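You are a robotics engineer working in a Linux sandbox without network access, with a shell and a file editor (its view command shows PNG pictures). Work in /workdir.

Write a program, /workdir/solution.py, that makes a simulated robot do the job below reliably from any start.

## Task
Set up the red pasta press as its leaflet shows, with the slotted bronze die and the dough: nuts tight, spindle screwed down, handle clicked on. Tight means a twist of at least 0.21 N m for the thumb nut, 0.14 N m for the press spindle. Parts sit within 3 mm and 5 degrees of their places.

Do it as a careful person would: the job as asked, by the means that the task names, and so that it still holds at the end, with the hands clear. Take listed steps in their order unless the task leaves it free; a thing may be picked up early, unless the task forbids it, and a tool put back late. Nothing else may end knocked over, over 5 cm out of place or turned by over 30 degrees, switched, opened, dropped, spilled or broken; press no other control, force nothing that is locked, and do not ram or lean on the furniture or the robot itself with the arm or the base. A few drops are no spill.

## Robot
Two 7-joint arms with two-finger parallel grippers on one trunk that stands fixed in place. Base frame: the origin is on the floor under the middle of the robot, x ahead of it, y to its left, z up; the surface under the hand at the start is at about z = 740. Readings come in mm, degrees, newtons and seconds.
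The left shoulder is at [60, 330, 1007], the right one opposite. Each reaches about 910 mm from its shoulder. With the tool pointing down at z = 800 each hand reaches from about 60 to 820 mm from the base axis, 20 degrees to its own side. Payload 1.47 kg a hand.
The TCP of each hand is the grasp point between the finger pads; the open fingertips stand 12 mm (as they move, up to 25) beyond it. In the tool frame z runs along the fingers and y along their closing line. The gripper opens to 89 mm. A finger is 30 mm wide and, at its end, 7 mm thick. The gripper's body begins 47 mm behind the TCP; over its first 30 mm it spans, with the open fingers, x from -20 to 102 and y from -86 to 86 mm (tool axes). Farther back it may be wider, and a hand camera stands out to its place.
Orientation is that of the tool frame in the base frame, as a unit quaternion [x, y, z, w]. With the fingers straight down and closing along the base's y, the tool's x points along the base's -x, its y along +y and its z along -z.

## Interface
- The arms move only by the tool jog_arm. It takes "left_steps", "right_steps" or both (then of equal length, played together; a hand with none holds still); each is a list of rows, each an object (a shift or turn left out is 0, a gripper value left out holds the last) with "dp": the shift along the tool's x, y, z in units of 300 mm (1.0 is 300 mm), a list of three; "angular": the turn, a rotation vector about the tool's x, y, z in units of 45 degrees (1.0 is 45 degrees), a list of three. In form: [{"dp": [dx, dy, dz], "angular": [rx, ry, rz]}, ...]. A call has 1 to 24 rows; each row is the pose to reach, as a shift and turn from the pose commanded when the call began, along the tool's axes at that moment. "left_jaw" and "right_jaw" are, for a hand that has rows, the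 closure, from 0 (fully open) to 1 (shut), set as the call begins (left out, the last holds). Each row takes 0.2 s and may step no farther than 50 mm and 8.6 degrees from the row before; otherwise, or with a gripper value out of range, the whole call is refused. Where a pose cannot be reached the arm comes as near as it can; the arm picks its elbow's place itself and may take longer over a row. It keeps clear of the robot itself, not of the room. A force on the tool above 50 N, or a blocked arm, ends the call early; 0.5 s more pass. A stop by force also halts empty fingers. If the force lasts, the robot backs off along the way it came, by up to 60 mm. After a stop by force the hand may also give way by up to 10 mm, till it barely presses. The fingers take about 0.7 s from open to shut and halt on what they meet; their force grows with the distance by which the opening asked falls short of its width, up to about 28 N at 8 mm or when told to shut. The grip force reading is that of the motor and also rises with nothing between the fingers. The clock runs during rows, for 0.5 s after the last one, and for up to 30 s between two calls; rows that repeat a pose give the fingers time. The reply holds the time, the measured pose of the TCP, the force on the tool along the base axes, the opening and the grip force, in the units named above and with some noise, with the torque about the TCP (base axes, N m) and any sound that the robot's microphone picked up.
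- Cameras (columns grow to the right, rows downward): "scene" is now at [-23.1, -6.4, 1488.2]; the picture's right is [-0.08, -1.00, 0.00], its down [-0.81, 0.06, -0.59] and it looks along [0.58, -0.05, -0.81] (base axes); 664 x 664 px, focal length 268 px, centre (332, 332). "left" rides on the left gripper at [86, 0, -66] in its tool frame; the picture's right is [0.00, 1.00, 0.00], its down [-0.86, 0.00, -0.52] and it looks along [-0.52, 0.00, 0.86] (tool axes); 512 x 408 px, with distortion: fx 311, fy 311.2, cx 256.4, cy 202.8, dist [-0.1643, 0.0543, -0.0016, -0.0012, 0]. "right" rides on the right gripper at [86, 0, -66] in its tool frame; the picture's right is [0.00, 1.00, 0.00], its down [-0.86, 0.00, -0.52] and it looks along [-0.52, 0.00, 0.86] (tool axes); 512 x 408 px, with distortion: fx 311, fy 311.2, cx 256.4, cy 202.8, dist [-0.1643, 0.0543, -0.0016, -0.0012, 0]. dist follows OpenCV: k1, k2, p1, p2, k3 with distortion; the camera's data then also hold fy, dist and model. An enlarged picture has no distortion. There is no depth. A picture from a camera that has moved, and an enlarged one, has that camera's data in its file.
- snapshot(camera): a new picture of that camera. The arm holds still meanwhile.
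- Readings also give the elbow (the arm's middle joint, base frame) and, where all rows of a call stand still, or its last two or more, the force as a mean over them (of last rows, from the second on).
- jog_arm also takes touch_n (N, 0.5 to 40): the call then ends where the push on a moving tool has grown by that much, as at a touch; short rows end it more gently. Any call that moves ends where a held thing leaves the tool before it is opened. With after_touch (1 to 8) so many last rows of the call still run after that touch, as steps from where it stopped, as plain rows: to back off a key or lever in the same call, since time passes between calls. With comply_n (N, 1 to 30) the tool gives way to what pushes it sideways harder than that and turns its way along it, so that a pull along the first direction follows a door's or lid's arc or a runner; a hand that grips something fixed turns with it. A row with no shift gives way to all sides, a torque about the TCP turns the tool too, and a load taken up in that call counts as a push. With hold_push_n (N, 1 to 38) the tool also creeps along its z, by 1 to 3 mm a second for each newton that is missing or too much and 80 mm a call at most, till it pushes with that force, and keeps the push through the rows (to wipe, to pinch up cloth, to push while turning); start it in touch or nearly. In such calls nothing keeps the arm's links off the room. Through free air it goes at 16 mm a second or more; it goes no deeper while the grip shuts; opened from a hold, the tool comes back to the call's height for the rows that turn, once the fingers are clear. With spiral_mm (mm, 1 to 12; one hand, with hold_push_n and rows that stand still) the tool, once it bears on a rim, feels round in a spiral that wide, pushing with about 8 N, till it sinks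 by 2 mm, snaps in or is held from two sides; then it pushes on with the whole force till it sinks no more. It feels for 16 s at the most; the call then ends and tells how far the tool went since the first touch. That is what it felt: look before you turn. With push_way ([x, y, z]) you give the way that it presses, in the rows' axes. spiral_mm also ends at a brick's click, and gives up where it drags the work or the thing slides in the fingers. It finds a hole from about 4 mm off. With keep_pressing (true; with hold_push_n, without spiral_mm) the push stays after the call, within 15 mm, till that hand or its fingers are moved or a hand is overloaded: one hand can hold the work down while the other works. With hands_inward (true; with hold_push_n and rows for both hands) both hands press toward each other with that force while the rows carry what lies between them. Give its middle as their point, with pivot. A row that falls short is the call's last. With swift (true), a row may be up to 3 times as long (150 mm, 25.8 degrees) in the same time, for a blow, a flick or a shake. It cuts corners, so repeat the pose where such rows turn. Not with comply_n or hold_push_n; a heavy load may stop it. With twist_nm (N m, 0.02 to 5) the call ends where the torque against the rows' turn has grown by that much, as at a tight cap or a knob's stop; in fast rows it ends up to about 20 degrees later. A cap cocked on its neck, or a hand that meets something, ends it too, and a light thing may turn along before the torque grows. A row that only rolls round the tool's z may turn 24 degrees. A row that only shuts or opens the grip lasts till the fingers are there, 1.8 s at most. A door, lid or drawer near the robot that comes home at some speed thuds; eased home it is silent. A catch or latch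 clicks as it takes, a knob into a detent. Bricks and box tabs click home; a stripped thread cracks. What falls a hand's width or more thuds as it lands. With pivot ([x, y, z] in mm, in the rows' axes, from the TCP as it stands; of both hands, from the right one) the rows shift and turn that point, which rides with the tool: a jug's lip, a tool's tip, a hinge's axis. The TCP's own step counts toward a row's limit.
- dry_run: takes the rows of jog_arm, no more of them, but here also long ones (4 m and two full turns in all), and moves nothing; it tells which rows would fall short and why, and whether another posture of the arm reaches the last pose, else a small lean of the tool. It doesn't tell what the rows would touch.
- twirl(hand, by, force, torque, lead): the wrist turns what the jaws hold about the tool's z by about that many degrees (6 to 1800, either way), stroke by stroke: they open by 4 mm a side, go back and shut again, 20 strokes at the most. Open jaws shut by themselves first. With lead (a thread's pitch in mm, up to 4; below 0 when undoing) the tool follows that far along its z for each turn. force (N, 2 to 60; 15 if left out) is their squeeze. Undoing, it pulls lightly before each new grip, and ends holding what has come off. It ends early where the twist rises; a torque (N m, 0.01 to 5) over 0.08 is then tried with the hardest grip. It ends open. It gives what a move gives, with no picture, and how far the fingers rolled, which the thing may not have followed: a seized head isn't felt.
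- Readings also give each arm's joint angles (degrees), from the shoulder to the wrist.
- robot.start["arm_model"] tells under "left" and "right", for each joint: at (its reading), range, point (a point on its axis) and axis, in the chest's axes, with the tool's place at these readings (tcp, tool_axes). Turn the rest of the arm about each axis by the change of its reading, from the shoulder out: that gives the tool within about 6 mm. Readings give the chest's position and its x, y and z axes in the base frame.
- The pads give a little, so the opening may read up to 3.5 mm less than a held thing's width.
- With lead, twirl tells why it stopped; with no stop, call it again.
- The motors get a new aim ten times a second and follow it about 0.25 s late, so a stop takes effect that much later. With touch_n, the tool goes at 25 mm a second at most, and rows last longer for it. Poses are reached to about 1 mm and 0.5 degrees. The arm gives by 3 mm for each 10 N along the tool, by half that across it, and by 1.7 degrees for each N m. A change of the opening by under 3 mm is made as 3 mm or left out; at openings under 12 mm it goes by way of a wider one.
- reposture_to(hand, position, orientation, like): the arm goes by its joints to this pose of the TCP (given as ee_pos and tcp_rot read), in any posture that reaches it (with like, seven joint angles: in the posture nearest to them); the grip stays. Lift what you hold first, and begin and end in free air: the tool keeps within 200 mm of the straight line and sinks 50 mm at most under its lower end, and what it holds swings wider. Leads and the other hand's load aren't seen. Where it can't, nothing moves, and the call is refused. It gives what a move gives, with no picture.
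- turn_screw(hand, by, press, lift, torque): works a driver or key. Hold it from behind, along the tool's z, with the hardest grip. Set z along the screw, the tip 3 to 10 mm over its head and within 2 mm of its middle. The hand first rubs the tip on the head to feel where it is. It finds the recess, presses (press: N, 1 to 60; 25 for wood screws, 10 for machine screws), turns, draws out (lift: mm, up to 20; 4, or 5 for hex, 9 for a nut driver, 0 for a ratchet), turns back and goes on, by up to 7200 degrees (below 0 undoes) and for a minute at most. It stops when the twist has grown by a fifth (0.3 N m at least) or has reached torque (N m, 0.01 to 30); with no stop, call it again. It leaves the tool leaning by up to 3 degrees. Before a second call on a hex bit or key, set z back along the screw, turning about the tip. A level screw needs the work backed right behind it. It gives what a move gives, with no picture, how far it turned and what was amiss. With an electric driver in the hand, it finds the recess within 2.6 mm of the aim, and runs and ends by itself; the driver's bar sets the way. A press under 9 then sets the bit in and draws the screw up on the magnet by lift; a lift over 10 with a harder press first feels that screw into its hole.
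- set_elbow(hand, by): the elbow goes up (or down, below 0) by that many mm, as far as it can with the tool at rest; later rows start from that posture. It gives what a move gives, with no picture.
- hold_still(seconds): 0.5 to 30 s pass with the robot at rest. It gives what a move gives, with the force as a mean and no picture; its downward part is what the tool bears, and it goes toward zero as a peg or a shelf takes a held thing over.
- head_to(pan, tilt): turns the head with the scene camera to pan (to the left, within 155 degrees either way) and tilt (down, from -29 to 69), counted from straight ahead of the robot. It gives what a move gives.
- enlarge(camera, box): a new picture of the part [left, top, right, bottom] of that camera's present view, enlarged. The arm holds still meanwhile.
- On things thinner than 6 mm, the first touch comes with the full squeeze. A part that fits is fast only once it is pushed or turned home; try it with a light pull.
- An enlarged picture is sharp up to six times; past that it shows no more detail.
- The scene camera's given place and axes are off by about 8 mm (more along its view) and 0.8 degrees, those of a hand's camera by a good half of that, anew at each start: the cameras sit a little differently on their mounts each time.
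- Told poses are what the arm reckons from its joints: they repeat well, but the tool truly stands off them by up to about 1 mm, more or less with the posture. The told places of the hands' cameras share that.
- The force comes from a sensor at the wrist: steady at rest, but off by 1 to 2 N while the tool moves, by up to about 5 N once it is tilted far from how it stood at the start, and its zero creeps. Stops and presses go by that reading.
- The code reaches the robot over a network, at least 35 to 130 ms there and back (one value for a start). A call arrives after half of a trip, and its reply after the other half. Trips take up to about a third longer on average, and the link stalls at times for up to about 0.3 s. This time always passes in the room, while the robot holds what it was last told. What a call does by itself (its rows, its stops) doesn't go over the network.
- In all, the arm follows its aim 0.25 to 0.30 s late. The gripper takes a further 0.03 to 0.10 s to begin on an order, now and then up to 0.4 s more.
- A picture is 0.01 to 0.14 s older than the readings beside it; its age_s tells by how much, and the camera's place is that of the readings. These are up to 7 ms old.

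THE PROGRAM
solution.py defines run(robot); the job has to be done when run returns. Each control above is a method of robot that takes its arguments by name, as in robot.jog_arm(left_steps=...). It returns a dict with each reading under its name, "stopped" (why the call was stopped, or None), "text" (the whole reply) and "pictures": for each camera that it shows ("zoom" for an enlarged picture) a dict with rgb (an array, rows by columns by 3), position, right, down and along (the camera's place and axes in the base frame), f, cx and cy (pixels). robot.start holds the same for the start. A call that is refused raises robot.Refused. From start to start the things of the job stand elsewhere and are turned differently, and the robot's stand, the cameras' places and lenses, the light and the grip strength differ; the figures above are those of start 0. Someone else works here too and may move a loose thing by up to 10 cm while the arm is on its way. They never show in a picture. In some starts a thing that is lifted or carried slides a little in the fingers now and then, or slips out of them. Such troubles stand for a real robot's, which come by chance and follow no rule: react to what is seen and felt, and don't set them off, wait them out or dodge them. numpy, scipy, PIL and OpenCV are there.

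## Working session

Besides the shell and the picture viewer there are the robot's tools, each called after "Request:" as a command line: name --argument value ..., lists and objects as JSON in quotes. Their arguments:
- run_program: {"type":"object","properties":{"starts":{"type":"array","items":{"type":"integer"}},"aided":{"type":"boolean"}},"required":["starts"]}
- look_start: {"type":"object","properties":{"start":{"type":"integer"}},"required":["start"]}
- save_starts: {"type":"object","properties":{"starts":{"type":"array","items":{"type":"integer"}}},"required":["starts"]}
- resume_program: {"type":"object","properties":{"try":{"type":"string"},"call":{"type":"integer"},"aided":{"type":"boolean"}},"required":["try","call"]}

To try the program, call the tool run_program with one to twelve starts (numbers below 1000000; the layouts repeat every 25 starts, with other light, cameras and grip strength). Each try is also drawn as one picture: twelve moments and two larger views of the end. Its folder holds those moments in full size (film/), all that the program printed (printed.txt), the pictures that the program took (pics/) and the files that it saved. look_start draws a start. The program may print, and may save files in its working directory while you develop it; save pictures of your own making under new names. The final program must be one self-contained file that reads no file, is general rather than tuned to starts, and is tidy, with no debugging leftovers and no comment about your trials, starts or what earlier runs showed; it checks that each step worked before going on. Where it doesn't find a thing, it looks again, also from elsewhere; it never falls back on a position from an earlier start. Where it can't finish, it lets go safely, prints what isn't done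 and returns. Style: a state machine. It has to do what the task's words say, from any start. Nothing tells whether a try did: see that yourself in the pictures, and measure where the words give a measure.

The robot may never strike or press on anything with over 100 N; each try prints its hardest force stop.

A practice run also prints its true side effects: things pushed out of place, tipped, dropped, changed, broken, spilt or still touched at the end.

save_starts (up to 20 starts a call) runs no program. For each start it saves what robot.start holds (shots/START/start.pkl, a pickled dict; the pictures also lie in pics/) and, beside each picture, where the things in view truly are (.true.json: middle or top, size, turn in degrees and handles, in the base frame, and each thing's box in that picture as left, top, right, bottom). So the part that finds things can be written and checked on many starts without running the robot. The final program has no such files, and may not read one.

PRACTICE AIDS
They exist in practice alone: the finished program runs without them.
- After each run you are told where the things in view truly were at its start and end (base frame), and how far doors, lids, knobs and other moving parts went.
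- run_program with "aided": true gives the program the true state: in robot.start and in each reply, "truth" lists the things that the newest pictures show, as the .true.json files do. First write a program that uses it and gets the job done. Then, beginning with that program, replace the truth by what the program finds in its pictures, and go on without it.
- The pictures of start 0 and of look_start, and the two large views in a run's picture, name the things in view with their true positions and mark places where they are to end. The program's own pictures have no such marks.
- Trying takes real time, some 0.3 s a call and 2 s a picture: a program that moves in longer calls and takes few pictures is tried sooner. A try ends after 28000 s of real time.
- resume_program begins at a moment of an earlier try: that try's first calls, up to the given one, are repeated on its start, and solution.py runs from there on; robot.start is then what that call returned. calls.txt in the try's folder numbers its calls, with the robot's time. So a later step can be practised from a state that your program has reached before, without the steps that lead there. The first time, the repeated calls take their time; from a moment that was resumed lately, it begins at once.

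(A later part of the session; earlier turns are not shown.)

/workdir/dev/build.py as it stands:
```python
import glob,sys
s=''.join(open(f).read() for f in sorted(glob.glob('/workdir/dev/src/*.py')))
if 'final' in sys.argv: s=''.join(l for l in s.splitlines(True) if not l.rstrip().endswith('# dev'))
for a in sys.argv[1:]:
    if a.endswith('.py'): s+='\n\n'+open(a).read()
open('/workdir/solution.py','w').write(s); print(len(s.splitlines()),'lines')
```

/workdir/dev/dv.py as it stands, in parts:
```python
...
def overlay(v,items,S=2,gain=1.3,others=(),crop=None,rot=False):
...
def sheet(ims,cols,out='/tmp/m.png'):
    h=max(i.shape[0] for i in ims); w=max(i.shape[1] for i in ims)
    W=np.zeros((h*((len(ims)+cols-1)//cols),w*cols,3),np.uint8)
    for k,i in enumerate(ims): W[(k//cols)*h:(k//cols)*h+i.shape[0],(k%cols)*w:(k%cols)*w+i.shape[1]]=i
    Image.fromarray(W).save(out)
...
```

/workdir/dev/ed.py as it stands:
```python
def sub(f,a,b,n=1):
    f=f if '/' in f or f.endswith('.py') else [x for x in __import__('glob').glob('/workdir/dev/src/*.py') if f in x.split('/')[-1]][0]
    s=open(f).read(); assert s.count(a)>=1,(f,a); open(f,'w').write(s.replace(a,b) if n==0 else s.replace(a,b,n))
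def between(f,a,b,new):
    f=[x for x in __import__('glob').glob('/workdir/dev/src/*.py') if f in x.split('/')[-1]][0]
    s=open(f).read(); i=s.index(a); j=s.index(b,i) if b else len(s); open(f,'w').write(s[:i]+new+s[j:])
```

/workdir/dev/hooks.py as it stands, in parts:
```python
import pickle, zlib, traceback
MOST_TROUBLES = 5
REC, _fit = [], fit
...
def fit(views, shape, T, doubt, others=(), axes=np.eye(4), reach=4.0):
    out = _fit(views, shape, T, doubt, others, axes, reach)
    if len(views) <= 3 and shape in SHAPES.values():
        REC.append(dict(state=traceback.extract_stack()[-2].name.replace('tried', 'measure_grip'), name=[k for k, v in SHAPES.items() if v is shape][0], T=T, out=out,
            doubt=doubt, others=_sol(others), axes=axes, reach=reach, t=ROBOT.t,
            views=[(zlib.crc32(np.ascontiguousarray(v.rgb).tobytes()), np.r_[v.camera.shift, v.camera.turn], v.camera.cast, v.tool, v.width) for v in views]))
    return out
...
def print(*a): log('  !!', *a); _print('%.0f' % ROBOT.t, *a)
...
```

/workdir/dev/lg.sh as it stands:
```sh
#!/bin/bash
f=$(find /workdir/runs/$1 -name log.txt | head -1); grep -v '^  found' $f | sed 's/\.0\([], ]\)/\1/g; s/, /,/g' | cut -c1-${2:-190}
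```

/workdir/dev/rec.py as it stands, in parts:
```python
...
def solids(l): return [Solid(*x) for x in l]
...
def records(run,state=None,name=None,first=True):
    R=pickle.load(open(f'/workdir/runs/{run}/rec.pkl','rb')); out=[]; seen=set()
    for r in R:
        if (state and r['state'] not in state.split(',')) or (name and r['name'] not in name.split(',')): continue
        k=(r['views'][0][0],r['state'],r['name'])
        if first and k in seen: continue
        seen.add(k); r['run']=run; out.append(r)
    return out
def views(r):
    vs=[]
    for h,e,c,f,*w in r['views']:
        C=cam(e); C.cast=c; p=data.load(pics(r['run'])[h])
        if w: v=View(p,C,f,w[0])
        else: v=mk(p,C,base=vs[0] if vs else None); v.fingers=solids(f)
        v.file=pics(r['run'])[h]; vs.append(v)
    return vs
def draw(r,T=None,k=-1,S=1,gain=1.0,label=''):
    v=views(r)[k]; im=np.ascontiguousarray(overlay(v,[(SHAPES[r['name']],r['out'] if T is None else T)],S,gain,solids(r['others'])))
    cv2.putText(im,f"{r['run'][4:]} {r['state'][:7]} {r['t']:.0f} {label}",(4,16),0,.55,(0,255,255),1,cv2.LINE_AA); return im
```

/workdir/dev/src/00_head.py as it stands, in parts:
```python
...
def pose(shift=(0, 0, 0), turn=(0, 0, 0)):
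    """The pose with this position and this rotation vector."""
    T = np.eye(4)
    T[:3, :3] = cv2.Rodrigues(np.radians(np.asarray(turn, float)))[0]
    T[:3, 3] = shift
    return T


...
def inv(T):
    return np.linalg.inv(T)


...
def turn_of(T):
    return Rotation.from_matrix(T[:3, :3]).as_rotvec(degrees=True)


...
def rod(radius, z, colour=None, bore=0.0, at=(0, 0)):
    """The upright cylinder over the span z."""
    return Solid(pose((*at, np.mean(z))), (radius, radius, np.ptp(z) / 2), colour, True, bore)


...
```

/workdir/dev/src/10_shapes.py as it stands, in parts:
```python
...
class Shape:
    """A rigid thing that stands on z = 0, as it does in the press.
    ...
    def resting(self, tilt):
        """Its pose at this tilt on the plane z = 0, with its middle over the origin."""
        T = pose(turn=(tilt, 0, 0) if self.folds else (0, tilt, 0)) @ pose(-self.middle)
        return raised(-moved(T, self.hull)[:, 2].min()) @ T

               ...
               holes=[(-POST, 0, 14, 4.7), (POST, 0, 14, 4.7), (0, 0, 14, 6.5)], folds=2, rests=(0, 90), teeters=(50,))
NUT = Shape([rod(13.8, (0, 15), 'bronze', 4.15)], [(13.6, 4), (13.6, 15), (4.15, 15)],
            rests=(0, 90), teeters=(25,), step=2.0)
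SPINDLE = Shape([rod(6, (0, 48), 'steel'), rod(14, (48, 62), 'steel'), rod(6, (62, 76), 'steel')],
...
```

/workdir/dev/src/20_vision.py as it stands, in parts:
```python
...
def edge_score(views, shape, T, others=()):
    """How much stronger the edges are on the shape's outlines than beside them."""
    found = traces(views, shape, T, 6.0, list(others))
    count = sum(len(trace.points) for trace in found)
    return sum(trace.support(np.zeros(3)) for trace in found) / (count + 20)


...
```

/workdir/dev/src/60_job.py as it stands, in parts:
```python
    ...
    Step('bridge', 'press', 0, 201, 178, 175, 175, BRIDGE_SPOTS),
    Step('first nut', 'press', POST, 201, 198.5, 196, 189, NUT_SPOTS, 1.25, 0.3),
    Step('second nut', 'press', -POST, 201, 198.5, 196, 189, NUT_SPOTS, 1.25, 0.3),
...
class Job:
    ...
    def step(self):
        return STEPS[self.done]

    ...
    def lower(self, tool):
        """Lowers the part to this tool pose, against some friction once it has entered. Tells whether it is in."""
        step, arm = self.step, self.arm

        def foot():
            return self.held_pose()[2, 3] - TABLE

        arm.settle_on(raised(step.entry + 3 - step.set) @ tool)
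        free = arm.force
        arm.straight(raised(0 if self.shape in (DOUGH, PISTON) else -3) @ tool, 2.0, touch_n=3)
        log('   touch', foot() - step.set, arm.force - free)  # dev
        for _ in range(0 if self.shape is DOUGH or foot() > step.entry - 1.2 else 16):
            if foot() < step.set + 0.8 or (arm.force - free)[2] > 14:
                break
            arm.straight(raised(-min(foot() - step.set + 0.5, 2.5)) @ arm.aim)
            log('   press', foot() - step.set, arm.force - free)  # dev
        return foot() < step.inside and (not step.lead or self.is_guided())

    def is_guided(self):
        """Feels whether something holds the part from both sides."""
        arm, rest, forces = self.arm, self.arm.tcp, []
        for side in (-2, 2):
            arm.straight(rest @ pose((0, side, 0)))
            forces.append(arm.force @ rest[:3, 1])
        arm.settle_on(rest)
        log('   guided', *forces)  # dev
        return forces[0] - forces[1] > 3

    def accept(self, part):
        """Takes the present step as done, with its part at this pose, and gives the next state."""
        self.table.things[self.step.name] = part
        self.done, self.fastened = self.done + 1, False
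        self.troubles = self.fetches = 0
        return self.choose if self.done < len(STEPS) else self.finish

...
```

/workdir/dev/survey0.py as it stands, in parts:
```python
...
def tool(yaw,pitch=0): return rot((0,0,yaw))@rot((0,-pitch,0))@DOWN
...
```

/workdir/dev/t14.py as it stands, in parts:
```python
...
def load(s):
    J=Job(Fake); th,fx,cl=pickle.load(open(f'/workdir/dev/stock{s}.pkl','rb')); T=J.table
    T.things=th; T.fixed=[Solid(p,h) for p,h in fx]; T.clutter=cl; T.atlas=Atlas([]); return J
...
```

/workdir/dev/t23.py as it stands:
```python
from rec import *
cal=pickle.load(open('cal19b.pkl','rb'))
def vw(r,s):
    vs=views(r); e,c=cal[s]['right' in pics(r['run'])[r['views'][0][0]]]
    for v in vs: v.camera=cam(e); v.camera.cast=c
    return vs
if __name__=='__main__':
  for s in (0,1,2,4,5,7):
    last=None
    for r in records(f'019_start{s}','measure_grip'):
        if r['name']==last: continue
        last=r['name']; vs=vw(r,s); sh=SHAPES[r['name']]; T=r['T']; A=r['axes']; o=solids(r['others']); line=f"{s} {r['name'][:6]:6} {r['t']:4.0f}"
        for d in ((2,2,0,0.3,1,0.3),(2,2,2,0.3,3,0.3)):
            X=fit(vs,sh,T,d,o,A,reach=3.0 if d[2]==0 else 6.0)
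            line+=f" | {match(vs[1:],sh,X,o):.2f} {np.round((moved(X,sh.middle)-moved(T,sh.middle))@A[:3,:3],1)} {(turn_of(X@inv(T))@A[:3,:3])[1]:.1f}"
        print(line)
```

```bash
cd /workdir/dev; ./lg.sh 024_start2 170 | head -n 150 | tail -n 100
```

```text
247.5 fasten piston  [call 113]
247.5 check piston  [call 113]
   check 0.32 [-0.12,-0.88,0] 0.0
249.4 choose piston  [call 116]
   plan bridge left seat cost 0 0.24 0.23 w 28 44 44 [432,215,767,-0,0,91] [640,91,942,0,0,90]
249.4 fetch bridge  [call 116]
   look 0.39 [0.45,0.43,-0] [-0,-0,0.08]
   grasp 0.98 w 28.1 27.9 [0.3,0.5,0.1]
271.2 seat bridge  [call 126]
   in hand 0.34 0.34 [-0.29,-0.58,-0] [0.07,-0.26,0.09] w 28.1 [0.2,0.7,-1.4]
   seat (0,0) [-0.18,-0.08]
   touch 0.49 [0,0.1,-0.1]
291.7 fasten bridge  [call 136]
291.7 check bridge  [call 136]
   check 0.33 [0.34,-0.1,0] 0.06
293.6 choose bridge  [call 139]
   plan first nut left seat cost 0 0.02 0.01 w 28 44 44 [549,-115,793,-0,0,130] [640,146,963,0,0,160]
293.6 fetch first nut  [call 139]
   untwist left [54.2,-41.9,-38.2,114.9,-24.7,99.5,19.4]
   look 0.42 [0.5,0.21,0] [0,0,0]
   grasp 0.42 w 27.3 27.7 [0.4,0.2,0]
315.9 seat first nut  [call 149]
   in hand 0.38 0.38 [-0.89,0.53,-0] [-0.02,-0.66,-0] w 27.3 [-0.1,0.3,-0.5]
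   seat (0,0) [0.16,-0.18]
   touch 0.89 [-0.3,0.1,0.2]
   press 0.89 [-1,0.1,2.5]
   press 0.89 [-1,0.5,4.2]
   press 0.89 [-2.4,0.9,6.7]
   press 0.89 [-2.9,1.2,8]
   press 0.89 [-4.3,1.5,10.6]
   press 0.89 [-5,2.2,12.4]
   press 0.79 [-5.5,2.3,13.2]
   guided 0.88 -0.2
   in hand 0.38 0.38 [-0.31,0.07,-0] [-0.02,-0.29,-0] w 27.3 [0,0.4,-0.7]
   seat (1.2,0) [-0.1,-0.06]
   touch 0.79 [0.6,0,0.7]
   guided 1.5 -0.8
   in hand 0.37 0.37 [0.54,-0.2,-0] [0.01,-0.49,0] w 27.3 [0,0.2,-0.7]
   seat (-1.2,0) [0.3,0.15]
   touch 4.49 [-0.7,0.4,0.7]
   in hand 0.38 0.38 [0.27,-0.13,0] [0.02,-0.07,0] w 27.3 [0,0.2,-0.3]
   seat (0,1.2) [0.22,0.1]
   touch 0.9 [0.5,0.9,1.2]
   press 0.9 [-0.9,2.7,2.6]
   press 0.8 [-1.6,2.9,4]
   press 0.8 [-2.6,3.2,6.8]
   press 0.8 [-3.4,3.8,8.1]
   press 0.8 [-4,3.9,9.3]
   press 0.8 [-5.1,4.5,11.9]
   press 0.8 [-5.7,4.5,13.1]
   press 0.8 [-6.4,4.7,14.7]
   guided -0.33 -2.59
   in hand 0.38 0.38 [0.2,0.03,-0] [-0.01,-0.12,-0] w 27.3 [0.3,0.7,-0.5]
   seat (0,-1.2) [0.3,0.19]
   touch 1.11 [1.3,-2.6,0.8]
   press 1.11 [0.3,-2.5,2.3]
   press 1.11 [-3.1,-1.8,5.9]
   press 1.11 [-4,-1.4,7.1]
   press 1.11 [-5,-1.1,9.7]
   press 1.11 [-6.2,-0.5,12.4]
   press 1.11 [-6.7,-0.5,13.6]
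   press 1.01 [-8.3,0.1,16.3]
   guided 4.33 2.39
   in hand 0.39 0.39 [0.1,-0.12,-0] [0.03,-0.04,0] w 27.3 [1.5,-4.5,-5.3]
   seat (2.4,0) [0.18,0.03]
   touch 7.3 [-4.1,4.5,15.1]
   in hand 0.13 0.38 [4.21,0.26,6.59] [-0.01,0.37,-0] w 27.3 [-2.3,0.6,-18.2]
410.5 rethink first nut  [call 224]
410.5 seat first nut  [call 224]
   text: ['t: 412.5',"left joints allow a turn about the tool's z of: [190,-180]",'stopped in row 3 (left hand): the held thing left the tool; the commanded pose is now t
  !! first nut: stopped in row 3 (left hand): the held thing left the tool; the commanded pose is now the measured one
412.5 recover first nut  [call 225]
415.5 survey first nut  [call 227]
  in press 0.3 [-0.24,-0.09,7.72] [0.02,-0.01,1]
477.1 fasten first nut  [call 258]
477.1 screw first nut  [call 258]
   screw left 0 0 300 [639,146,956,-0,-0,310]
   grasp 0.7 w 27.3 27.7 [2.3,1,0.2]
   stroke 294.11 False 196.72 [2.3,1,0.2] [0.07,-0.04,0.01] -> [3.9,0.4,0.3] [0.02,0.05,0.04] 
   stroke 294.36 False 195.7 [2.4,0.6,0.2] [0.07,-0.06,0.02] -> [3,-0.2,0] [0.01,-0.06,0.03] 
   stroke 293.95 False 194.67 [0.5,0.3,0.4] [0.03,-0.03,0] -> [3.3,-1.2,-0.4] [0.13,-0.05,0.04] 
   stroke 294.57 False 193.65 [1,0.8,0.3] [0.01,-0.07,0.01] -> [-0.2,0.5,-0.4] [0,0,0] 
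   stroke 294.43 False 192.63 [1.7,0.5,0] [0.08,0.01,0.03] -> [3.5,0.2,-0.5] [0.04,-0.01,0.02] 
   stroke 294.47 False 191.61 [1.4,1.1,0] [0.04,-0.06,0.01] -> [3.6,0.7,0] [0.07,0.01,0.04] 
   stroke 294.72 False 190.58 [1,0.6,0.3] [0.06,-0.04,0.03] -> [3.5,0,-0.2] [0.03,-0.03,0.02] 
   stroke 116.16 True 189.56 [2.4,1,0.1] [0.05,-0.04,0.02] -> [1.5,0.9,0.4] [-0.12,0.01,-0.29] 
735.1 check first nut  [call 344]
   check 0.42 [-0.08,-0.5,0] -0.0
737 choose first nut  [call 347]
   plan second nut left seat cost 0 0 0.01 w 28 44 44 [550,-56,793,0,0,140] [640,36,963,0,0,150]
737 fetch second nut  [call 347]
   look 0.41 [0.35,0.58,0] [0,0,-0]
   grasp 0.74 w 27.7 28.1 [0.4,-0.1,0]
757.4 seat second nut  [call 356]
   in hand 0.36 0.36 [-0.83,0.11,-0] [0.04,-0.92,0] w 27.7 [-0.2,-0.1,-0.5]
   seat (0,0) [0.1,0.11]
   touch 2.78 [-0.3,0.6,-0.1]
   press 0.69 [-2.8,2.1,0]
   guided 2.1 1.5
   in hand 0.37 0.37 [-0.31,-0.01,-0] [-0.02,-0.32,-0] w 27.3 [0.4,-0.2,-1.2]
```

```bash
cd /workdir/dev; export OMP_NUM_THREADS=1; cat > t31.py <<'E'
from rec import *
R=records('024_start2','fetch,measure_grip','first nut,second nut')
print([(r['state'],round(r['t'])) for r in R])
sel=[r for r in R if r['state']=='fetch']+[r for r in R if r['state']!='fetch'][-4:]
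sheet([draw(r) for r in sel][:9],3)
E
python3 t31.py
```

```text
[('fetch', 307), ('measure_grip', 322), ('measure_grip', 342), ('measure_grip', 353), ('measure_grip', 361), ('measure_grip', 383), ('measure_grip', 402), ('measure_grip', 410), ('fetch', 748), ('measure_grip', 763), ('measure_grip', 775), ('measure_grip', 786), ('measure_grip', 795), ('measure_grip', 808), ('measure_grip', 822), ('measure_grip', 833), ('measure_grip', 840), ('measure_grip', 853), ('measure_grip', 862), ('measure_grip', 883), ('measure_grip', 899), ('fetch', 925), ('measure_grip', 940), ('measure_grip', 949), ('measure_grip', 961), ('measure_grip', 978), ('measure_grip', 996), ('measure_grip', 999), ('measure_grip', 1014), ('measure_grip', 1022), ('measure_grip', 1040), ('measure_grip', 1057), ('measure_grip', 1075), ('measure_grip', 1081), ('measure_grip', 1089), ('measure_grip', 1097), ('measure_grip', 1106), ('measure_grip', 1113), ('fetch', 1236), ('fetch', 1362), ('measure_grip', 1378), ('measure_grip', 1380), ('measure_grip', 1396), ('fetch', 1527), ('measure_grip', 1543)]
```

```bash
cd /workdir/dev; export OMP_NUM_THREADS=1; cat > t31.py <<'E'
from rec import *
R=records('024_start2','fetch,measure_grip','first nut,second nut')
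sel=[r for r in R if round(r['t']) in (307,322,748,925,1113,1236,1362,1380,1527)]
ims=[draw(r) for r in sel]
print([i.shape for i in ims])
ims=[cv2.resize(i,None,fx=420/max(i.shape),fy=420/max(i.shape)) for i in ims]
sheet(ims,3)
E
python3 t31.py
```

```text
[(410, 512, 3), (410, 512, 3), (410, 512, 3), (410, 512, 3), (410, 512, 3), (410, 512, 3), (410, 512, 3), (410, 512, 3), (410, 512, 3)]
```

View /tmp/m.png

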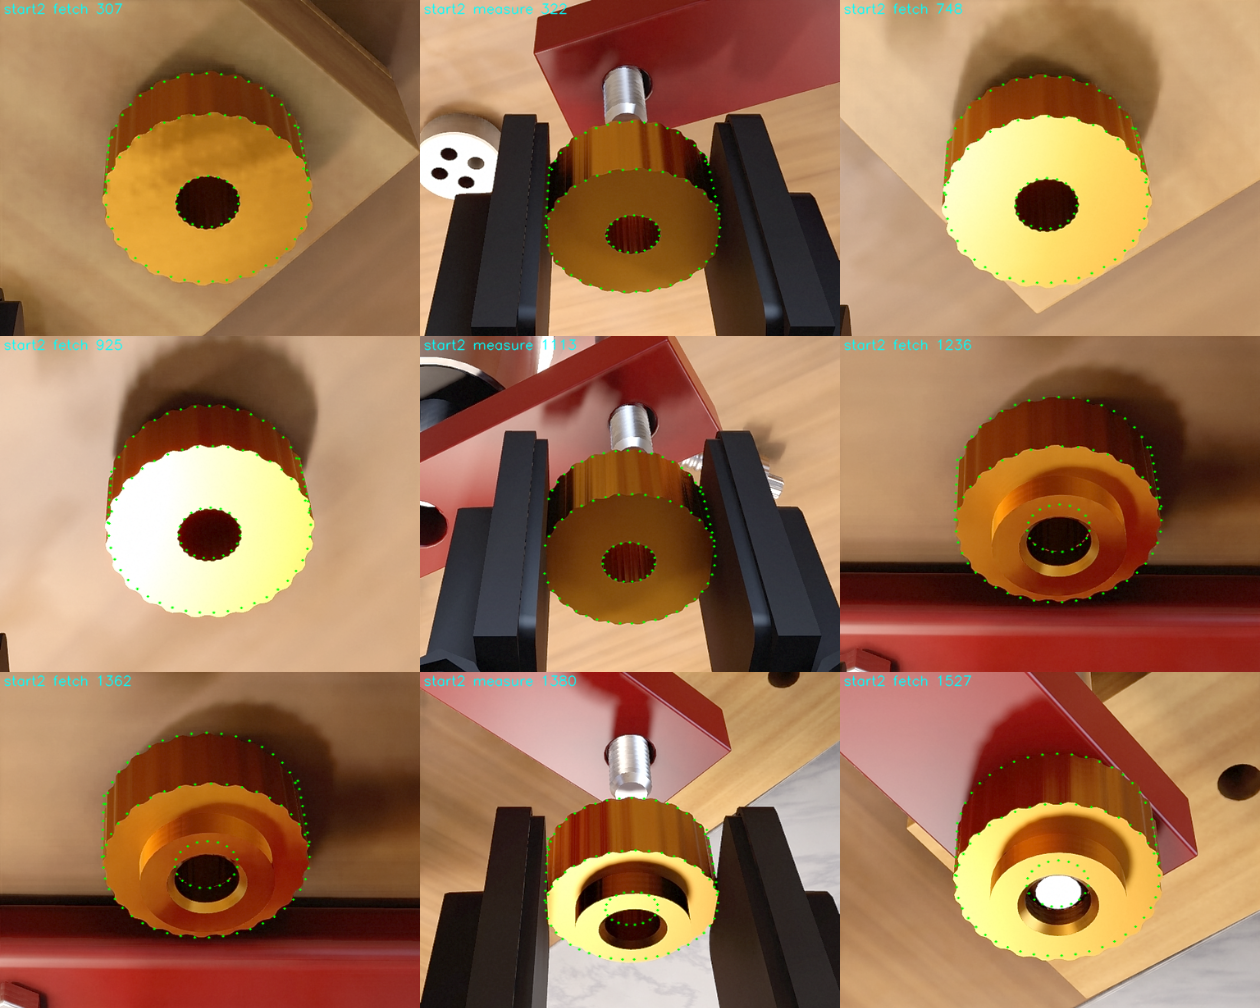

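```bash
cd /workdir/dev; ./lg.sh 024_start2 170 | head -n 265 | tail -n 116 | grep -v '   press'
```

```text
   in hand 0.37 0.37 [-0.31,-0.01,-0] [-0.02,-0.32,-0] w 27.3 [0.4,-0.2,-1.2]
   seat (1.2,0) [0.39,0.08]
   touch 0.77 [0.5,-0.1,0.6]
   guided 2.22 0.55
   in hand 0.36 0.36 [0.02,-0.13,-0] [-0.01,-0.67,-0] w 27.3 [0.1,-0.1,-0.7]
   seat (-1.2,0) [0.24,0.43]
   touch 4.15 [-0.8,0.2,0.7]
   in hand 0.36 0.36 [0.16,0.22,-0] [-0.03,-0.25,-0] w 27.3 [0.5,-0.1,-0.9]
   seat (0,1.2) [0.27,0.01]
   touch 1.96 [-1.2,3,-0.5]
   guided 1.34 -0.63
   in hand 0.36 0.36 [-0.46,-0.06,-0] [-0.03,-0.82,-0] w 27.3 [0.1,-0.5,-1]
   seat (0,-1.2) [0.13,0.35]
   touch 2.83 [-0.5,-1.3,-0.9]
   guided 5.49 3.06
   in hand 0.36 0.36 [-0.01,-0.04,-0] [-0.01,-0.43,-0] w 27.3 [0.2,-0.4,-0.8]
   seat (2.4,0) [0.07,0.22]
   touch 0.72 [-0.1,0,0.9]
   guided 1.61 0.43
   in hand 0.35 0.35 [0.38,0.01,-0] [-0.06,-0.66,-0] w 27.3 [0,-0.3,-0.6]
   seat (-2.4,0) [0.2,0.2]
   touch 5.54 [-0.1,-0.1,0.8]
   in hand 0.36 0.36 [0.12,-0.04,-0] [-0.04,-0.32,-0] w 27.3 [0.4,-0.3,-0.8]
   seat (1.5,1.5) [0.25,0.41]
   touch 3.75 [0.5,0.5,0.9]
   guided -0.1 -2.98
   in hand 0.34 0.34 [0.36,0.12,-0] [-0.06,-0.55,-0] w 27.3 [0.2,-0.6,-0.8]
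   seat (-1.5,-1.5) [0.02,0.06]
   touch 4.39 [-0.7,0,0.6]
   in hand 0.35 0.35 [0.08,-0.07,-0] [-0.05,-0.21,-0] w 27.3 [0.9,-0.3,-1]
   seat (1.5,-1.5) [0.44,0.27]
   touch 1.7 [1.3,-2.5,-0.1]
   guided 5.52 3.7
   in hand 0.35 0.35 [-0.01,-0.08,-0] [-0.03,-0.85,-0] w 27.3 [0.6,-0.6,-1.3]
   seat (-1.5,1.5) [0.18,0.4]
   touch 5.61 [0.2,-0.1,0.7]
  !! second nut: it does not go in
890.7 recover second nut  [call 463]
892 put_down second nut  [call 464]
   in hand 0.39 0.39 [0.22,0.16,-0] [-0.02,-0.49,-0] w 27.3 [0.7,-0.4,-0.8]
910.6 make_room second nut  [call 474]
910.6 choose second nut  [call 474]
   plan second nut left seat cost 0 0 0.01 w 28 44 44 [410,-76,767,0,0,130] [640,36,963,0,0,150]
910.6 fetch second nut  [call 474]
   look 0.42 [0.77,-0.25,0] [0,0,-0]
   grasp 0.33 w 27.3 28.1 [0.3,0.1,-0.2]
933.4 seat second nut  [call 484]
   in hand 0.36 0.36 [-1.3,0.03,-0] [-0.02,-1.02,0] w 27.3 [0.1,-0.2,-0.9]
   seat (0,0) [0.02,0.31]
   touch 4.08 [-1.4,0.1,0.5]
   in hand 0.36 0.36 [0.05,-0.16,-0] [0,-0.45,0] w 27.3 [0.1,-0.5,-0.8]
   seat (1.2,0) [0.19,0.31]
   touch 0.67 [0.4,-0.4,0.7]
   guided 2.77 0.7
   in hand 0.36 0.36 [0.05,0.05,-0] [-0.04,-0.63,-0] w 27.3 [0.4,-0.3,-0.4]
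   seat (-1.2,0) [-0.27,0.39]
   touch 3.77 [-0.6,0.3,0.7]
   guided 3.47 1.78
   in hand 0.34 0.34 [-1.88,-0.12,-0] [0.02,-1.14,0] w 27.3 [0.7,-0.1,-1.1]
   seat (0,1.2) [-0.07,0.75]
   touch 2.56 [-0.6,0.2,0.6]
   guided 2.67 0.38
   in hand 0.25 0.36 [1.62,-0.09,-3.88] [0.01,-0.02,0] w 26.9 [0.6,-0.1,-1.1]
995.7 rethink second nut  [call 533]
995.7 seat second nut  [call 533]
   in hand 0.36 0.36 [-0.12,0.09,-0] [-0,-0.06,-0] w 26.9 [0.5,0.1,-1.3]
   seat (0,0) [-0.03,-0.02]
   touch 1.82 [0.7,0.2,0.8]
   guided 2.21 0.65
   in hand 0.36 0.36 [0.26,-0.08,-0] [0,-0.02,0] w 26.9 [0.2,-0.1,-0.7]
   seat (1.2,0) [0.02,0.01]
   touch 3.83 [1.6,-1.1,0]
   in hand 0.34 0.34 [-0.01,0.01,-0] [-0.01,-0.03,-0] w 26.9 [0.3,0.1,-1.1]
   seat (-1.2,0) [0.04,0.25]
   touch 1.83 [-0.2,0,0.5]
   guided 3.9 1.97
   in hand 0.36 0.36 [-0.22,0.01,-0] [-0,-0.37,-0] w 26.9 [0.5,0,-1.1]
   seat (0,1.2) [0.02,0.6]
   touch 1.82 [0.5,-0.1,0.9]
```

```bash
cd /workdir; python3 - <<'E'
import json,glob
f=sorted(glob.glob('shots/0/pics/*scene*.true.json') or glob.glob('start0/pics/*.true.json') or glob.glob('shots/*/**/*.true.json',recursive=True))[0]
d=json.load(open(f))
for t in (d if isinstance(d,list) else d.get('things',d)): print(str(t)[:260])
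E
cat /workdir/dev/t30.py; ls runs/024_start2 runs/024_start2/* | head -30
```

```text
{'name': 'slotted bronze die', 'centre': [590.0, 172.0, 749.0], 'size': [50.0, 50.0, 18.0], 'yaw': 7.0, 'tilt': 0, 'foot_top_z': [740.0, 758.0], 'box': [264, 309, 279, 323]}
{'name': 'press barrel', 'centre': [673.0, 192.0, 777.0], 'size': [58.0, 58.0, 75.0], 'yaw': -169.0, 'tilt': 0, 'foot_top_z': [740.0, 815.0], 'box': [256, 281, 275, 306]}
{'name': 'pasta dough', 'centre': [717.0, 64.0, 765.0], 'size': [39.0, 39.0, 50.0], 'yaw': -72.0, 'tilt': 0, 'foot_top_z': [740.0, 790.0], 'box': [294, 277, 306, 293]}
{'name': 'press piston', 'centre': [477.0, 146.0, 754.0], 'size': [41.0, 41.0, 28.0], 'yaw': 152.0, 'tilt': 0, 'foot_top_z': [740.0, 768.0], 'box': [271, 336, 284, 348]}
{'name': 'press bridge', 'centre': [377.0, -6.0, 747.0], 'size': [140.0, 28.0, 14.0], 'yaw': 24.0, 'tilt': 0, 'foot_top_z': [740.0, 754.0], 'box': [311, 345, 340, 385]}
{'name': 'thumb nut', 'centre': [566.0, -137.0, 773.0], 'size': [28.0, 28.0, 15.0], 'yaw': 100.0, 'tilt': 0, 'foot_top_z': [766.0, 781.0], 'box': [354, 305, 362, 314]}
{'name': 'thumb nut', 'centre': [577.0, -196.0, 773.0], 'size': [28.0, 28.0, 15.0], 'yaw': 100.0, 'tilt': 0, 'foot_top_z': [766.0, 781.0], 'box': [370, 302, 379, 310]}
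{'name': 'press spindle', 'centre': [476.0, -170.0, 752.0], 'size': [28.0, 28.0, 76.0], 'yaw': -179.0, 'tilt': 81, 'foot_top_z': [727.0, 776.0], 'box': [361, 327, 382, 340]}
{'name': 'press handle', 'centre': [709.0, -141.0, 781.0], 'size': [104.0, 26.0, 30.0], 'yaw': -80.0, 'tilt': 0, 'foot_top_z': [766.0, 796.0], 'box': [340, 274, 368, 285]}
{'name': 'four-hole die', 'centre': [495.0, 230.0, 749.0], 'size': [50.0, 50.0, 18.0], 'yaw': -90.0, 'tilt': 0, 'foot_top_z': [740.0, 758.0], 'box': [244, 332, 261, 347]}
{'name': 'smoked duck chunk', 'centre': [499.0, 324.0, 762.0], 'size': [32.0, 24.0, 26.0], 'yaw': 87.0, 'tilt': 90, 'foot_top_z': [750.0, 774.0], 'box': [217, 333, 228, 343]}
{'name': 'smoked duck chunk', 'centre': [573.0, 324.0, 762.0], 'size': [32.0, 24.0, 26.0], 'yaw': 77.0, 'tilt': 90, 'foot_top_z': [750.0, 774.0], 'box': [220, 315, 231, 326]}
{'name': 'press parts block', 'centre': [640.0, -154.0, 758.0], 'size': [100.0, 190.0, 36.0], 'yaw': -80.0, 'tilt': 0, 'foot_top_z': [740.0, 776.0], 'box': [339, 279, 382, 322]}
from t23 import *
cal=pickle.load(open('cal19b.pkl','rb'))
fs=sorted(glob.glob('/workdir/runs/019_start7/pics/*.png'))[-14:]
r=records('019_start7','fetch','bridge')[0]; ims=[views(r)[1].rgb]
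r=records('019_start2','check','die')[0]; v=vw(r,2); X=fit(v,DIE,r['T'],(2,2,0,0,0,0),solids(r['others'])); print(edge_score(v[1:],DIE,X,solids(r['others'])),colour_score(v[1:],DIE,X,solids(r['others']))); ims.append(overlay(v[1],[(DIE,X)],1,1.0,solids(r['others'])))
ims+=[data.load(fs[k])['rgb'] for k in (0,2,7,9)]
sheet(ims,3)
runs/024_start2/calls.txt
runs/024_start2/film.png
runs/024_start2/log.txt
runs/024_start2/printed.txt
runs/024_start2/rec.pkl
runs/024_start2/solution.py

runs/024_start2:
calls.txt
film
film.png
log.txt
pics
printed.txt
rec.pkl
solution.py

runs/024_start2/film:
00_0s.png
01_43s.png
02_112s.png
03_163s.png
04_234s.png
05_329s.png
06_537s.png
07_747s.png
08_973s.png
09_1140s.png
10_1364s.png
11_1591s.png
```

```bash
cd /workdir/dev; export OMP_NUM_THREADS=1; cat > t31.py <<'E'
from rec import *
R=records('024_start2','fetch,measure_grip','first nut,second nut')
def ring(r,z): return Shape([rod(0.1,(z-.05,z+.05),'bronze')],[(r,z)],step=1.0)
for t in (1236,1362):
    r=[r for r in R if round(r['t'])==t][0]; v=views(r)
    best=[]
    for zb in (4,4.5,5,5.5,6):
      for rb in (8,8.5,9,9.5):
        sh=Shape([rod(13.8,(zb,15),'bronze',4.15),rod(rb,(0,zb),'bronze',4.15)],[(13.6,zb),(13.6,15),(4.15,15),(rb,0),(rb,zb),(5,0)],step=2.0)
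        T=pose((r['out'][0,3]-3,r['out'][1,3],740))@sh.resting(180)
        T=fit(v,sh,T,(3,3,0,0,0,0)); best.append((round(float(edge_score(v[1:],sh,T)),3),zb,rb,T[:3,3].round(1)))
    print(sorted(best,key=lambda b:-b[0])[:5])
zb,rb=sorted(best,key=lambda b:-b[0])[0][1:3]
sh=Shape([rod(13.8,(zb,15),'bronze',4.15),rod(rb,(0,zb),'bronze',4.15)],[(13.6,zb),(13.6,15),(4.15,15),(rb,0),(rb,zb),(5,0)],step=2.0)
T=fit(v,sh,T,(3,3,0,0,0,0)); ims=[overlay(v[1],[(sh,T)],1,1.0)]
for t in (307,748,925):
    r=[r for r in R if round(r['t'])==t][0]; v=views(r); out=[]
    for z in (4,4.5,5,5.5,6):
        s2=Shape([rod(13.8,(z,15),'bronze',4.15),rod(rb,(0,z),'bronze',4.15)],[(13.6,z),(13.6,15),(4.15,15),(rb,0),(rb,z),(5,0)],step=2.0)
        T=fit(v,s2,r['out'],(3,3,0,0,0,0)); out.append(round(float(edge_score(v[1:],s2,T)),3))
    T=fit(v,sh,r['out'],(3,3,0,0,0,0)); print(t,out,T[:3,3]-r['out'][:3,3]); ims.append(overlay(v[1],[(sh,T)],1,1.0))
sheet(ims,2)
E
python3 t31.py; grep -h 'in hand\|plan' /workdir/runs/024_start3/log.txt | cut -c1-120 | head -16
```

```text
[(0.251, 4, 9, array([705.9, 129.5, 755. ])), (0.237, 4.5, 9, array([705.8, 129.5, 755. ])), (0.227, 5, 9, array([705.7, 129.5, 755. ])), (0.208, 4, 9.5, array([705.5, 129.7, 755. ])), (0.208, 5.5, 9, array([705.5, 129.5, 755. ]))]
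[(0.25, 4, 9, array([705.5, 130. , 755. ])), (0.239, 4.5, 9, array([705.4, 130. , 755. ])), (0.225, 5, 9, array([705.2, 130. , 755. ])), (0.223, 4, 9.5, array([705.3, 129.9, 755. ])), (0.21, 4.5, 9.5, array([705.1, 129.9, 755. ]))]
307 [0.416, 0.407, 0.39, 0.369, 0.351] [-0.   -0.01  0.  ]
748 [0.411, 0.398, 0.381, 0.364, 0.344] [-0.   -0.01  0.  ]
925 [0.414, 0.401, 0.38, 0.365, 0.354] [0.01 0.   0.  ]
   plan die left seat cost 0.0 0.06 1.71 w 50 66 66 [550.0, 180.0, 770.0, 0.0, -0.0, 181.0] [640.0, 90.0, 844.0, 0.0, 0.
   in hand 0.29 0.29 [-0.34, -0.29, -0.0] [0.2, 0.1, 0.0] w 48.3 [0.1, 0.2, -2.7]
   plan barrel left seat cost 0.0 0.02 0.09 w 49 65 65 [608.0, 279.0, 799.0, 0.0, -0.0, 181.0] [640.0, 90.0, 881.0, 0.0,
   in hand 0.24 0.27 [0.78, 0.3, -1.02] [0.01, 0.29, -0.0] w 48.8 [0.0, 0.2, -2.9]
   plan dough left seat cost 0.0 0.01 0.03 w 39 55 55 [440.0, 63.0, 796.0, 0.0, 0.0, 140.0] [641.0, 90.0, 924.0, 0.0, 0.
   plan piston left seat cost 0.0 0.03 0.01 w 20 36 36 [539.0, 59.0, 783.0, 0.0, -0.0, 141.0] [641.0, 90.0, 925.0, 0.0, 
   in hand 0.28 0.28 [0.12, 0.08, -0.0] [-0.05, 0.59, 0.0] w 19.5 [0.2, 0.3, -0.9]
   plan bridge left seat cost 4.31 3.85 1.27 w 28 44 44 [732.0, 158.0, 770.0, -15.0, 3.0, 77.0] [640.0, 137.0, 945.0, -1
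   in hand 0.3 0.3 [0.16, -0.22, -0.0] [0.07, -0.22, -0.27] w 28.0 [0.1, 0.6, -1.8]
   plan first nut left seat cost 0.0 0.01 0.01 w 28 44 44 [585.0, -40.0, 793.0, 0.0, 0.0, 141.0] [640.0, 145.0, 963.0, 0
   in hand 0.34 0.34 [-0.79, -0.14, -0.0] [0.01, -0.79, 0.0] w 27.5 [0.1, 0.0, -0.8]
   in hand 0.35 0.35 [-1.23, -0.04, -0.0] [0.02, -0.87, 0.0] w 27.2 [0.1, 0.2, -0.9]
   plan second nut left seat cost 0.0 0.0 0.01 w 28 44 44 [585.0, -100.0, 793.0, 0.0, 0.0, 141.0] [640.0, 35.0, 963.0, 0
   in hand 0.34 0.34 [-0.11, -0.06, -0.0] [0.0, -0.54, -0.0] w 27.5 [0.3, -0.2, -0.9]
   in hand 0.35 0.35 [0.01, 0.09, -0.0] [-0.02, -0.39, -0.0] w 27.5 [0.2, -0.1, -1.0]
   in hand 0.34 0.34 [0.07, -0.18, -0.0] [0.01, -0.39, 0.0] w 27.2 [0.1, 0.0, -0.9]
```

View /tmp/m.png

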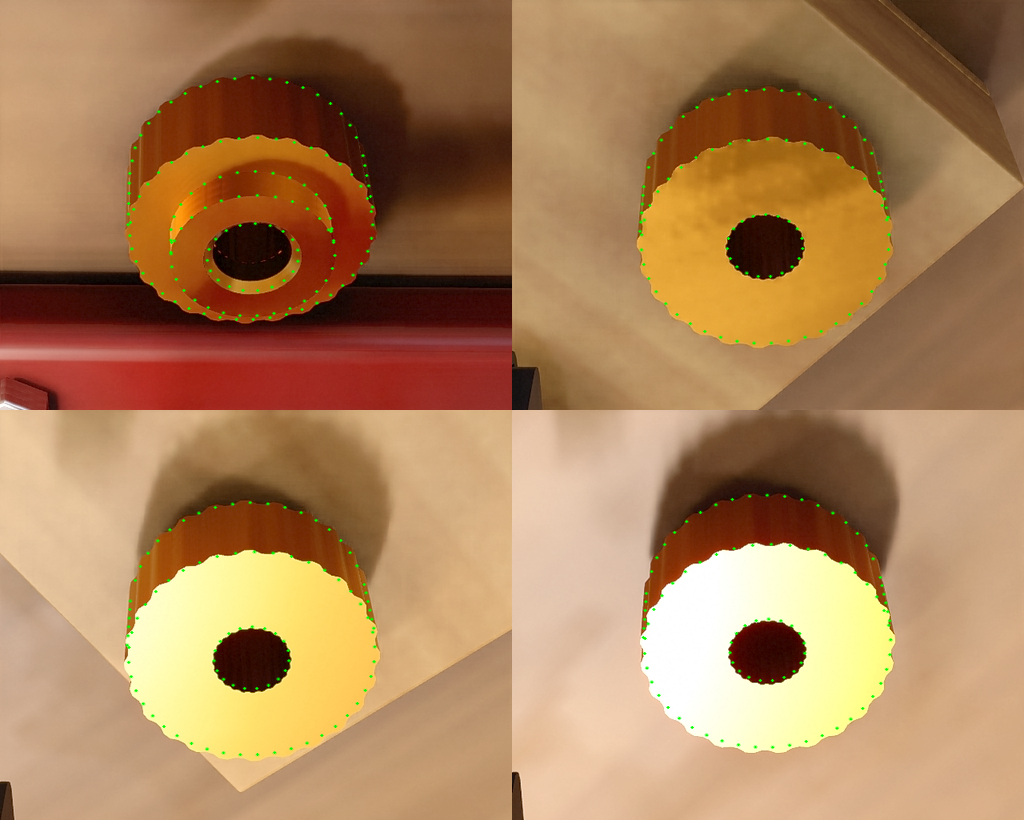

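```bash
cd /workdir/dev; export OMP_NUM_THREADS=1; cat > t31.py <<'E'
from rec import *
R=records('024_start2','fetch,measure_grip','first nut,second nut')
for t in (307,748,925,322,763,940):
    r=[r for r in R if round(r['t'])==t][0]; v=views(r); out=[]
    for z,rr in itertools.product((3,3.5,4),(13.6,13.8)):
        s2=Shape([rod(13.8,(z,15),'bronze',4.15),rod(9,(0,z),'bronze',4.15)],[(rr,z),(rr,15),(4.15,15),(9,0),(9,z),(5,0)],step=2.0)
        T=fit(v,s2,r['T'],r['doubt'],solids(r['others']),r['axes'],r['reach']); out.append((round(float(edge_score(v[1:],s2,T)),3),round(float(((T[:3,3]-r['T'][:3,3])@v[0].tool[:3,:3])[0]),1),round(float((turn_of(T@inv(r['T']))@v[0].tool[:3,:3])[1]),1)))
    print(t,out)
E
python3 t31.py
```

```text
307 [(0.417, 0.0, -0.0), (0.43, -0.0, -0.0), (0.419, 0.1, -0.0), (0.434, -0.0, -0.0), (0.416, 0.2, -0.0), (0.435, 0.0, -0.0)]
748 [(0.421, -0.3, 0.0), (0.443, -0.4, 0.0), (0.419, -0.2, 0.0), (0.448, -0.3, 0.0), (0.41, -0.1, 0.0), (0.448, -0.3, 0.0)]
925 [(0.426, 0.5, 0.0), (0.453, 0.4, 0.0), (0.423, 0.6, 0.0), (0.458, 0.4, 0.0), (0.414, 0.7, 0.0), (0.456, 0.5, 0.0)]
322 [(0.375, -1.1, -0.7), (0.36, -1.0, -0.1), (0.384, -1.1, -0.6), (0.376, -1.0, -0.0), (0.387, -1.0, -0.6), (0.382, -0.9, 0.0)]
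763 [(0.366, -1.1, -0.9), (0.365, -1.0, -0.4), (0.369, -1.0, -0.9), (0.371, -1.0, -0.4), (0.367, -0.9, -0.9), (0.37, -0.9, -0.4)]
940 [(0.36, -1.6, -1.0), (0.355, -1.5, -0.6), (0.364, -1.5, -1.0), (0.365, -1.4, -0.4), (0.361, -1.4, -1.0), (0.365, -1.3, -0.5)]
```

```bash
cd /workdir/dev; python3 - <<'E'
from ed import *
sub('job',"return foot() < step.inside and (not step.lead or self.is_guided())","return foot() < step.inside")
between('job',"    def is_guided","    def accept","")
sub('job',"201, 198.5, 196, 189","201, 198.7, 197, 189",0)
sub('shapes',"""NUT = Shape([rod(13.8, (0, 15), 'bronze', 4.15)], [(13.6, 4), (13.6, 15), (4.15, 15)],
            rests=(0, 90), teeters=(25,), step=2.0)""","""NUT = Shape([rod(13.8, (4, 15), 'bronze', 4.15), rod(9, (0, 4), 'bronze', 4.15)],
            [(13.8, 4), (13.8, 15), (4.15, 15), (9, 0), (9, 4), (5, 0)], rests=(0, 90, 180), teeters=(25,), step=2.0)""")
sub('hooks.py',"MOST_TROUBLES = 5","MOST_TROUBLES = 4")
E
python3 build.py hooks.py
```

```text
1709 lines
```

Request:
run_program --starts '[2,3,5,8]'

```text
start 2: the program ran to its end; ended at 1224 s after 525 calls; force stops 0; side effects: none; picture: runs/025_start2/film.png
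truly, at the start (base frame, mm): slotted bronze die middle [590.0, 261.0, 749.0], turned 119.0 degrees; press barrel middle [710.0, 255.0, 777.0], turned -84.0 degrees; pasta dough middle [458.0, -141.0, 765.0], turned 155.0 degrees; press piston middle [558.0, 67.0, 754.0], turned 86.0 degrees; press bridge middle [432.0, 214.0, 747.0], turned -89.0 degrees; thumb nut middle [551.0, -56.0, 773.0], turned 89.0 degrees; thumb nut middle [549.0, -116.0, 773.0], turned 89.0 degrees; press spindle middle [484.0, 54.0, 752.0], turned 88.0 degrees; press handle middle [690.0, -89.0, 781.0], turned -91.0 degrees; four-hole die middle [495.0, 280.0, 749.0], turned -90.0 degrees
truly, at the end (base frame, mm): press barrel middle [640.0, 90.0, 859.0], turned -124.0 degrees; press piston middle [641.0, 90.0, 896.0], turned 75.0 degrees; press bridge middle [639.0, 89.0, 922.0], turned -90.0 degrees; thumb nut middle [640.0, 35.0, 936.0], turned 89.0 degrees; thumb nut middle [640.0, 145.0, 936.0], turned 111.0 degrees; press spindle middle [639.0, 89.0, 949.0], turned -163.0 degrees; press handle middle [639.0, 89.0, 990.0], turned 91.0 degrees; smoked duck chunk middle [499.0, 374.0, 762.0], turned 87.0 degrees; smoked duck chunk middle [536.0, 426.0, 762.0], turned -103.0 degrees; four-hole die middle [495.0, 280.0, 749.0], turned -90.0 degrees; smoked duck chunk middle [573.0, 374.0, 762.0], turned 77.0 degrees; smoked duck chunk middle [610.0, 426.0, 762.0], turned 104.0 degrees; narrow walnut board middle [610.0, 400.0, 745.0], turned -90.0 degrees
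1224 The press is set up.

start 3: the program ran to its end; ended at 1382 s after 660 calls; force stops 0; side effects: none; picture: runs/025_start3/film.png
truly, at the start (base frame, mm): slotted bronze die middle [550.0, 180.0, 749.0], turned -171.0 degrees; press barrel middle [608.0, 279.0, 777.0], turned 163.0 degrees; pasta dough middle [440.0, 63.0, 765.0], turned 92.0 degrees; press piston middle [539.0, 58.0, 754.0], turned -32.0 degrees; press bridge middle [722.0, 113.0, 747.0], turned 77.0 degrees; thumb nut middle [585.0, -40.0, 773.0], turned 90.0 degrees; thumb nut middle [585.0, -100.0, 773.0], turned 90.0 degrees; press spindle middle [550.0, -158.0, 752.0], turned -5.0 degrees; press handle middle [725.0, -70.0, 781.0], turned -90.0 degrees; four-hole die middle [495.0, 280.0, 749.0], turned -90.0 degrees
truly, at the end (base frame, mm): press barrel middle [641.0, 90.0, 859.0], turned 122.0 degrees; press piston middle [642.0, 89.0, 896.0], turned -13.0 degrees; press bridge middle [640.0, 89.0, 922.0], turned -90.0 degrees; thumb nut middle [640.0, 145.0, 936.0], turned 119.0 degrees; thumb nut middle [640.0, 35.0, 936.0], turned 99.0 degrees; press spindle middle [640.0, 89.0, 964.0], turned 133.0 degrees; press handle middle [725.0, -70.0, 781.0], turned -90.0 degrees; smoked duck chunk middle [499.0, 374.0, 762.0], turned 87.0 degrees; smoked duck chunk middle [536.0, 426.0, 762.0], turned -103.0 degrees; four-hole die middle [495.0, 280.0, 749.0], turned -90.0 degrees; smoked duck chunk middle [573.0, 374.0, 762.0], turned 77.0 degrees; smoked duck chunk middle [610.0, 426.0, 762.0], turned 104.0 degrees; narrow walnut board middle [610.0, 400.0, 745.0], turned -90.0 degrees
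120 die: it is not in the fingers as it should be
676 second nut: it is not where it was
1149 spindle: it does not go in
1152 spindle: stopped in row 5 (left hand): the held thing left the tool; the commanded pose is now the measured one
1279 spindle: stopped in row 3 (left hand): the held thing left the tool; the commanded pose is now the measured one
1375 spindle: stopped in row 5 (left hand): the held thing left the tool; the commanded pose is now the measured one
1382 Not done: spindle, handle

start 5: the program ran to its end; ended at 1738 s after 758 calls; force stops 0; side effects: none; picture: runs/025_start5/film.png
truly, at the start (base frame, mm): slotted bronze die middle [387.0, -38.0, 749.0], turned -27.0 degrees; press barrel middle [709.0, 76.0, 777.0], turned -27.0 degrees; pasta dough middle [573.0, 97.0, 765.0], turned 24.0 degrees; press piston middle [493.0, -299.0, 754.0], turned -5.0 degrees; press bridge middle [512.0, -63.0, 747.0], turned -66.0 degrees; thumb nut middle [581.0, -214.0, 773.0], turned 78.0 degrees; thumb nut middle [568.0, -272.0, 773.0], turned 78.0 degrees; press spindle middle [734.0, -15.0, 752.0], turned -14.0 degrees; press handle middle [712.0, -273.0, 781.0], turned -102.0 degrees; four-hole die middle [495.0, 130.0, 749.0], turned -90.0 degrees; smoked duck chunk middle [499.0, 224.0, 762.0], turned 87.0 degrees; smoked duck chunk middle [573.0, 224.0, 762.0], turned 77.0 degrees; smoked duck chunk middle [536.0, 276.0, 762.0], turned -103.0 degrees
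truly, at the end (base frame, mm): press barrel middle [641.0, -59.0, 859.0], turned 35.0 degrees; press piston middle [641.0, -59.0, 896.0], turned 12.0 degrees; press bridge middle [640.0, -59.0, 922.0], turned -90.0 degrees; thumb nut middle [640.0, -5.0, 936.0], turned 102.0 degrees; thumb nut middle [640.0, -115.0, 936.0], turned 79.0 degrees; press spindle middle [640.0, -59.0, 948.0], turned 93.0 degrees; press handle middle [640.0, -59.0, 990.0], turned -91.0 degrees; smoked duck chunk middle [536.0, 276.0, 762.0], turned -103.0 degrees; smoked duck chunk middle [499.0, 224.0, 762.0], turned 87.0 degrees; smoked duck chunk middle [573.0, 224.0, 762.0], turned 77.0 degrees; smoked duck chunk middle [610.0, 276.0, 762.0], turned 104.0 degrees; small enamel pan middle [610.0, 450.0, 762.0], turned -90.0 degrees
144 barrel: it is not where it was
263 barrel: stopped in row 17 (left hand): the held thing left the tool; the commanded pose is now the measured one
526 dough: stopped in row 18 (right hand): the held thing left the tool; the commanded pose is now the measured one
1738 The press is set up.

start 8: the program ran to its end; ended at 1191 s after 533 calls; force stops 0; side effects: none; picture: runs/025_start8/film.png
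truly, at the start (base frame, mm): slotted bronze die middle [572.0, 220.0, 749.0], turned -114.0 degrees; press barrel middle [667.0, 203.0, 777.0], turned 82.0 degrees; pasta dough middle [535.0, 105.0, 765.0], turned -170.0 degrees; press piston middle [524.0, -21.0, 754.0], turned 24.0 degrees; press bridge middle [439.0, 97.0, 747.0], turned 125.0 degrees; thumb nut middle [484.0, -140.0, 773.0], turned 103.0 degrees; thumb nut middle [497.0, -199.0, 773.0], turned 103.0 degrees; press spindle middle [721.0, 85.0, 752.0], turned 57.0 degrees; press handle middle [627.0, -138.0, 781.0], turned -77.0 degrees; press parts block middle [559.0, -154.0, 758.0], turned -77.0 degrees; four-hole die middle [495.0, 230.0, 749.0], turned -90.0 degrees
truly, at the end (base frame, mm): press barrel middle [640.0, 40.0, 859.0], turned 42.0 degrees; press piston middle [641.0, 40.0, 897.0], turned 34.0 degrees; press bridge middle [640.0, 40.0, 922.0], turned 90.0 degrees; thumb nut middle [640.0, 95.0, 936.0], turned 133.0 degrees; thumb nut middle [640.0, -15.0, 936.0], turned 104.0 degrees; press spindle middle [640.0, 40.0, 949.0], turned 179.0 degrees; press handle middle [640.0, 40.0, 990.0], turned -90.0 degrees; smoked duck chunk middle [499.0, 324.0, 762.0], turned 87.0 degrees; smoked duck chunk middle [536.0, 376.0, 762.0], turned -103.0 degrees; smoked duck chunk middle [573.0, 324.0, 762.0], turned 77.0 degrees; four-hole die middle [495.0, 230.0, 749.0], turned -90.0 degrees; smoked duck chunk middle [610.0, 376.0, 762.0], turned 104.0 degrees; narrow walnut board middle [610.0, 350.0, 745.0], turned -90.0 degrees
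1190 The press is set up.
```

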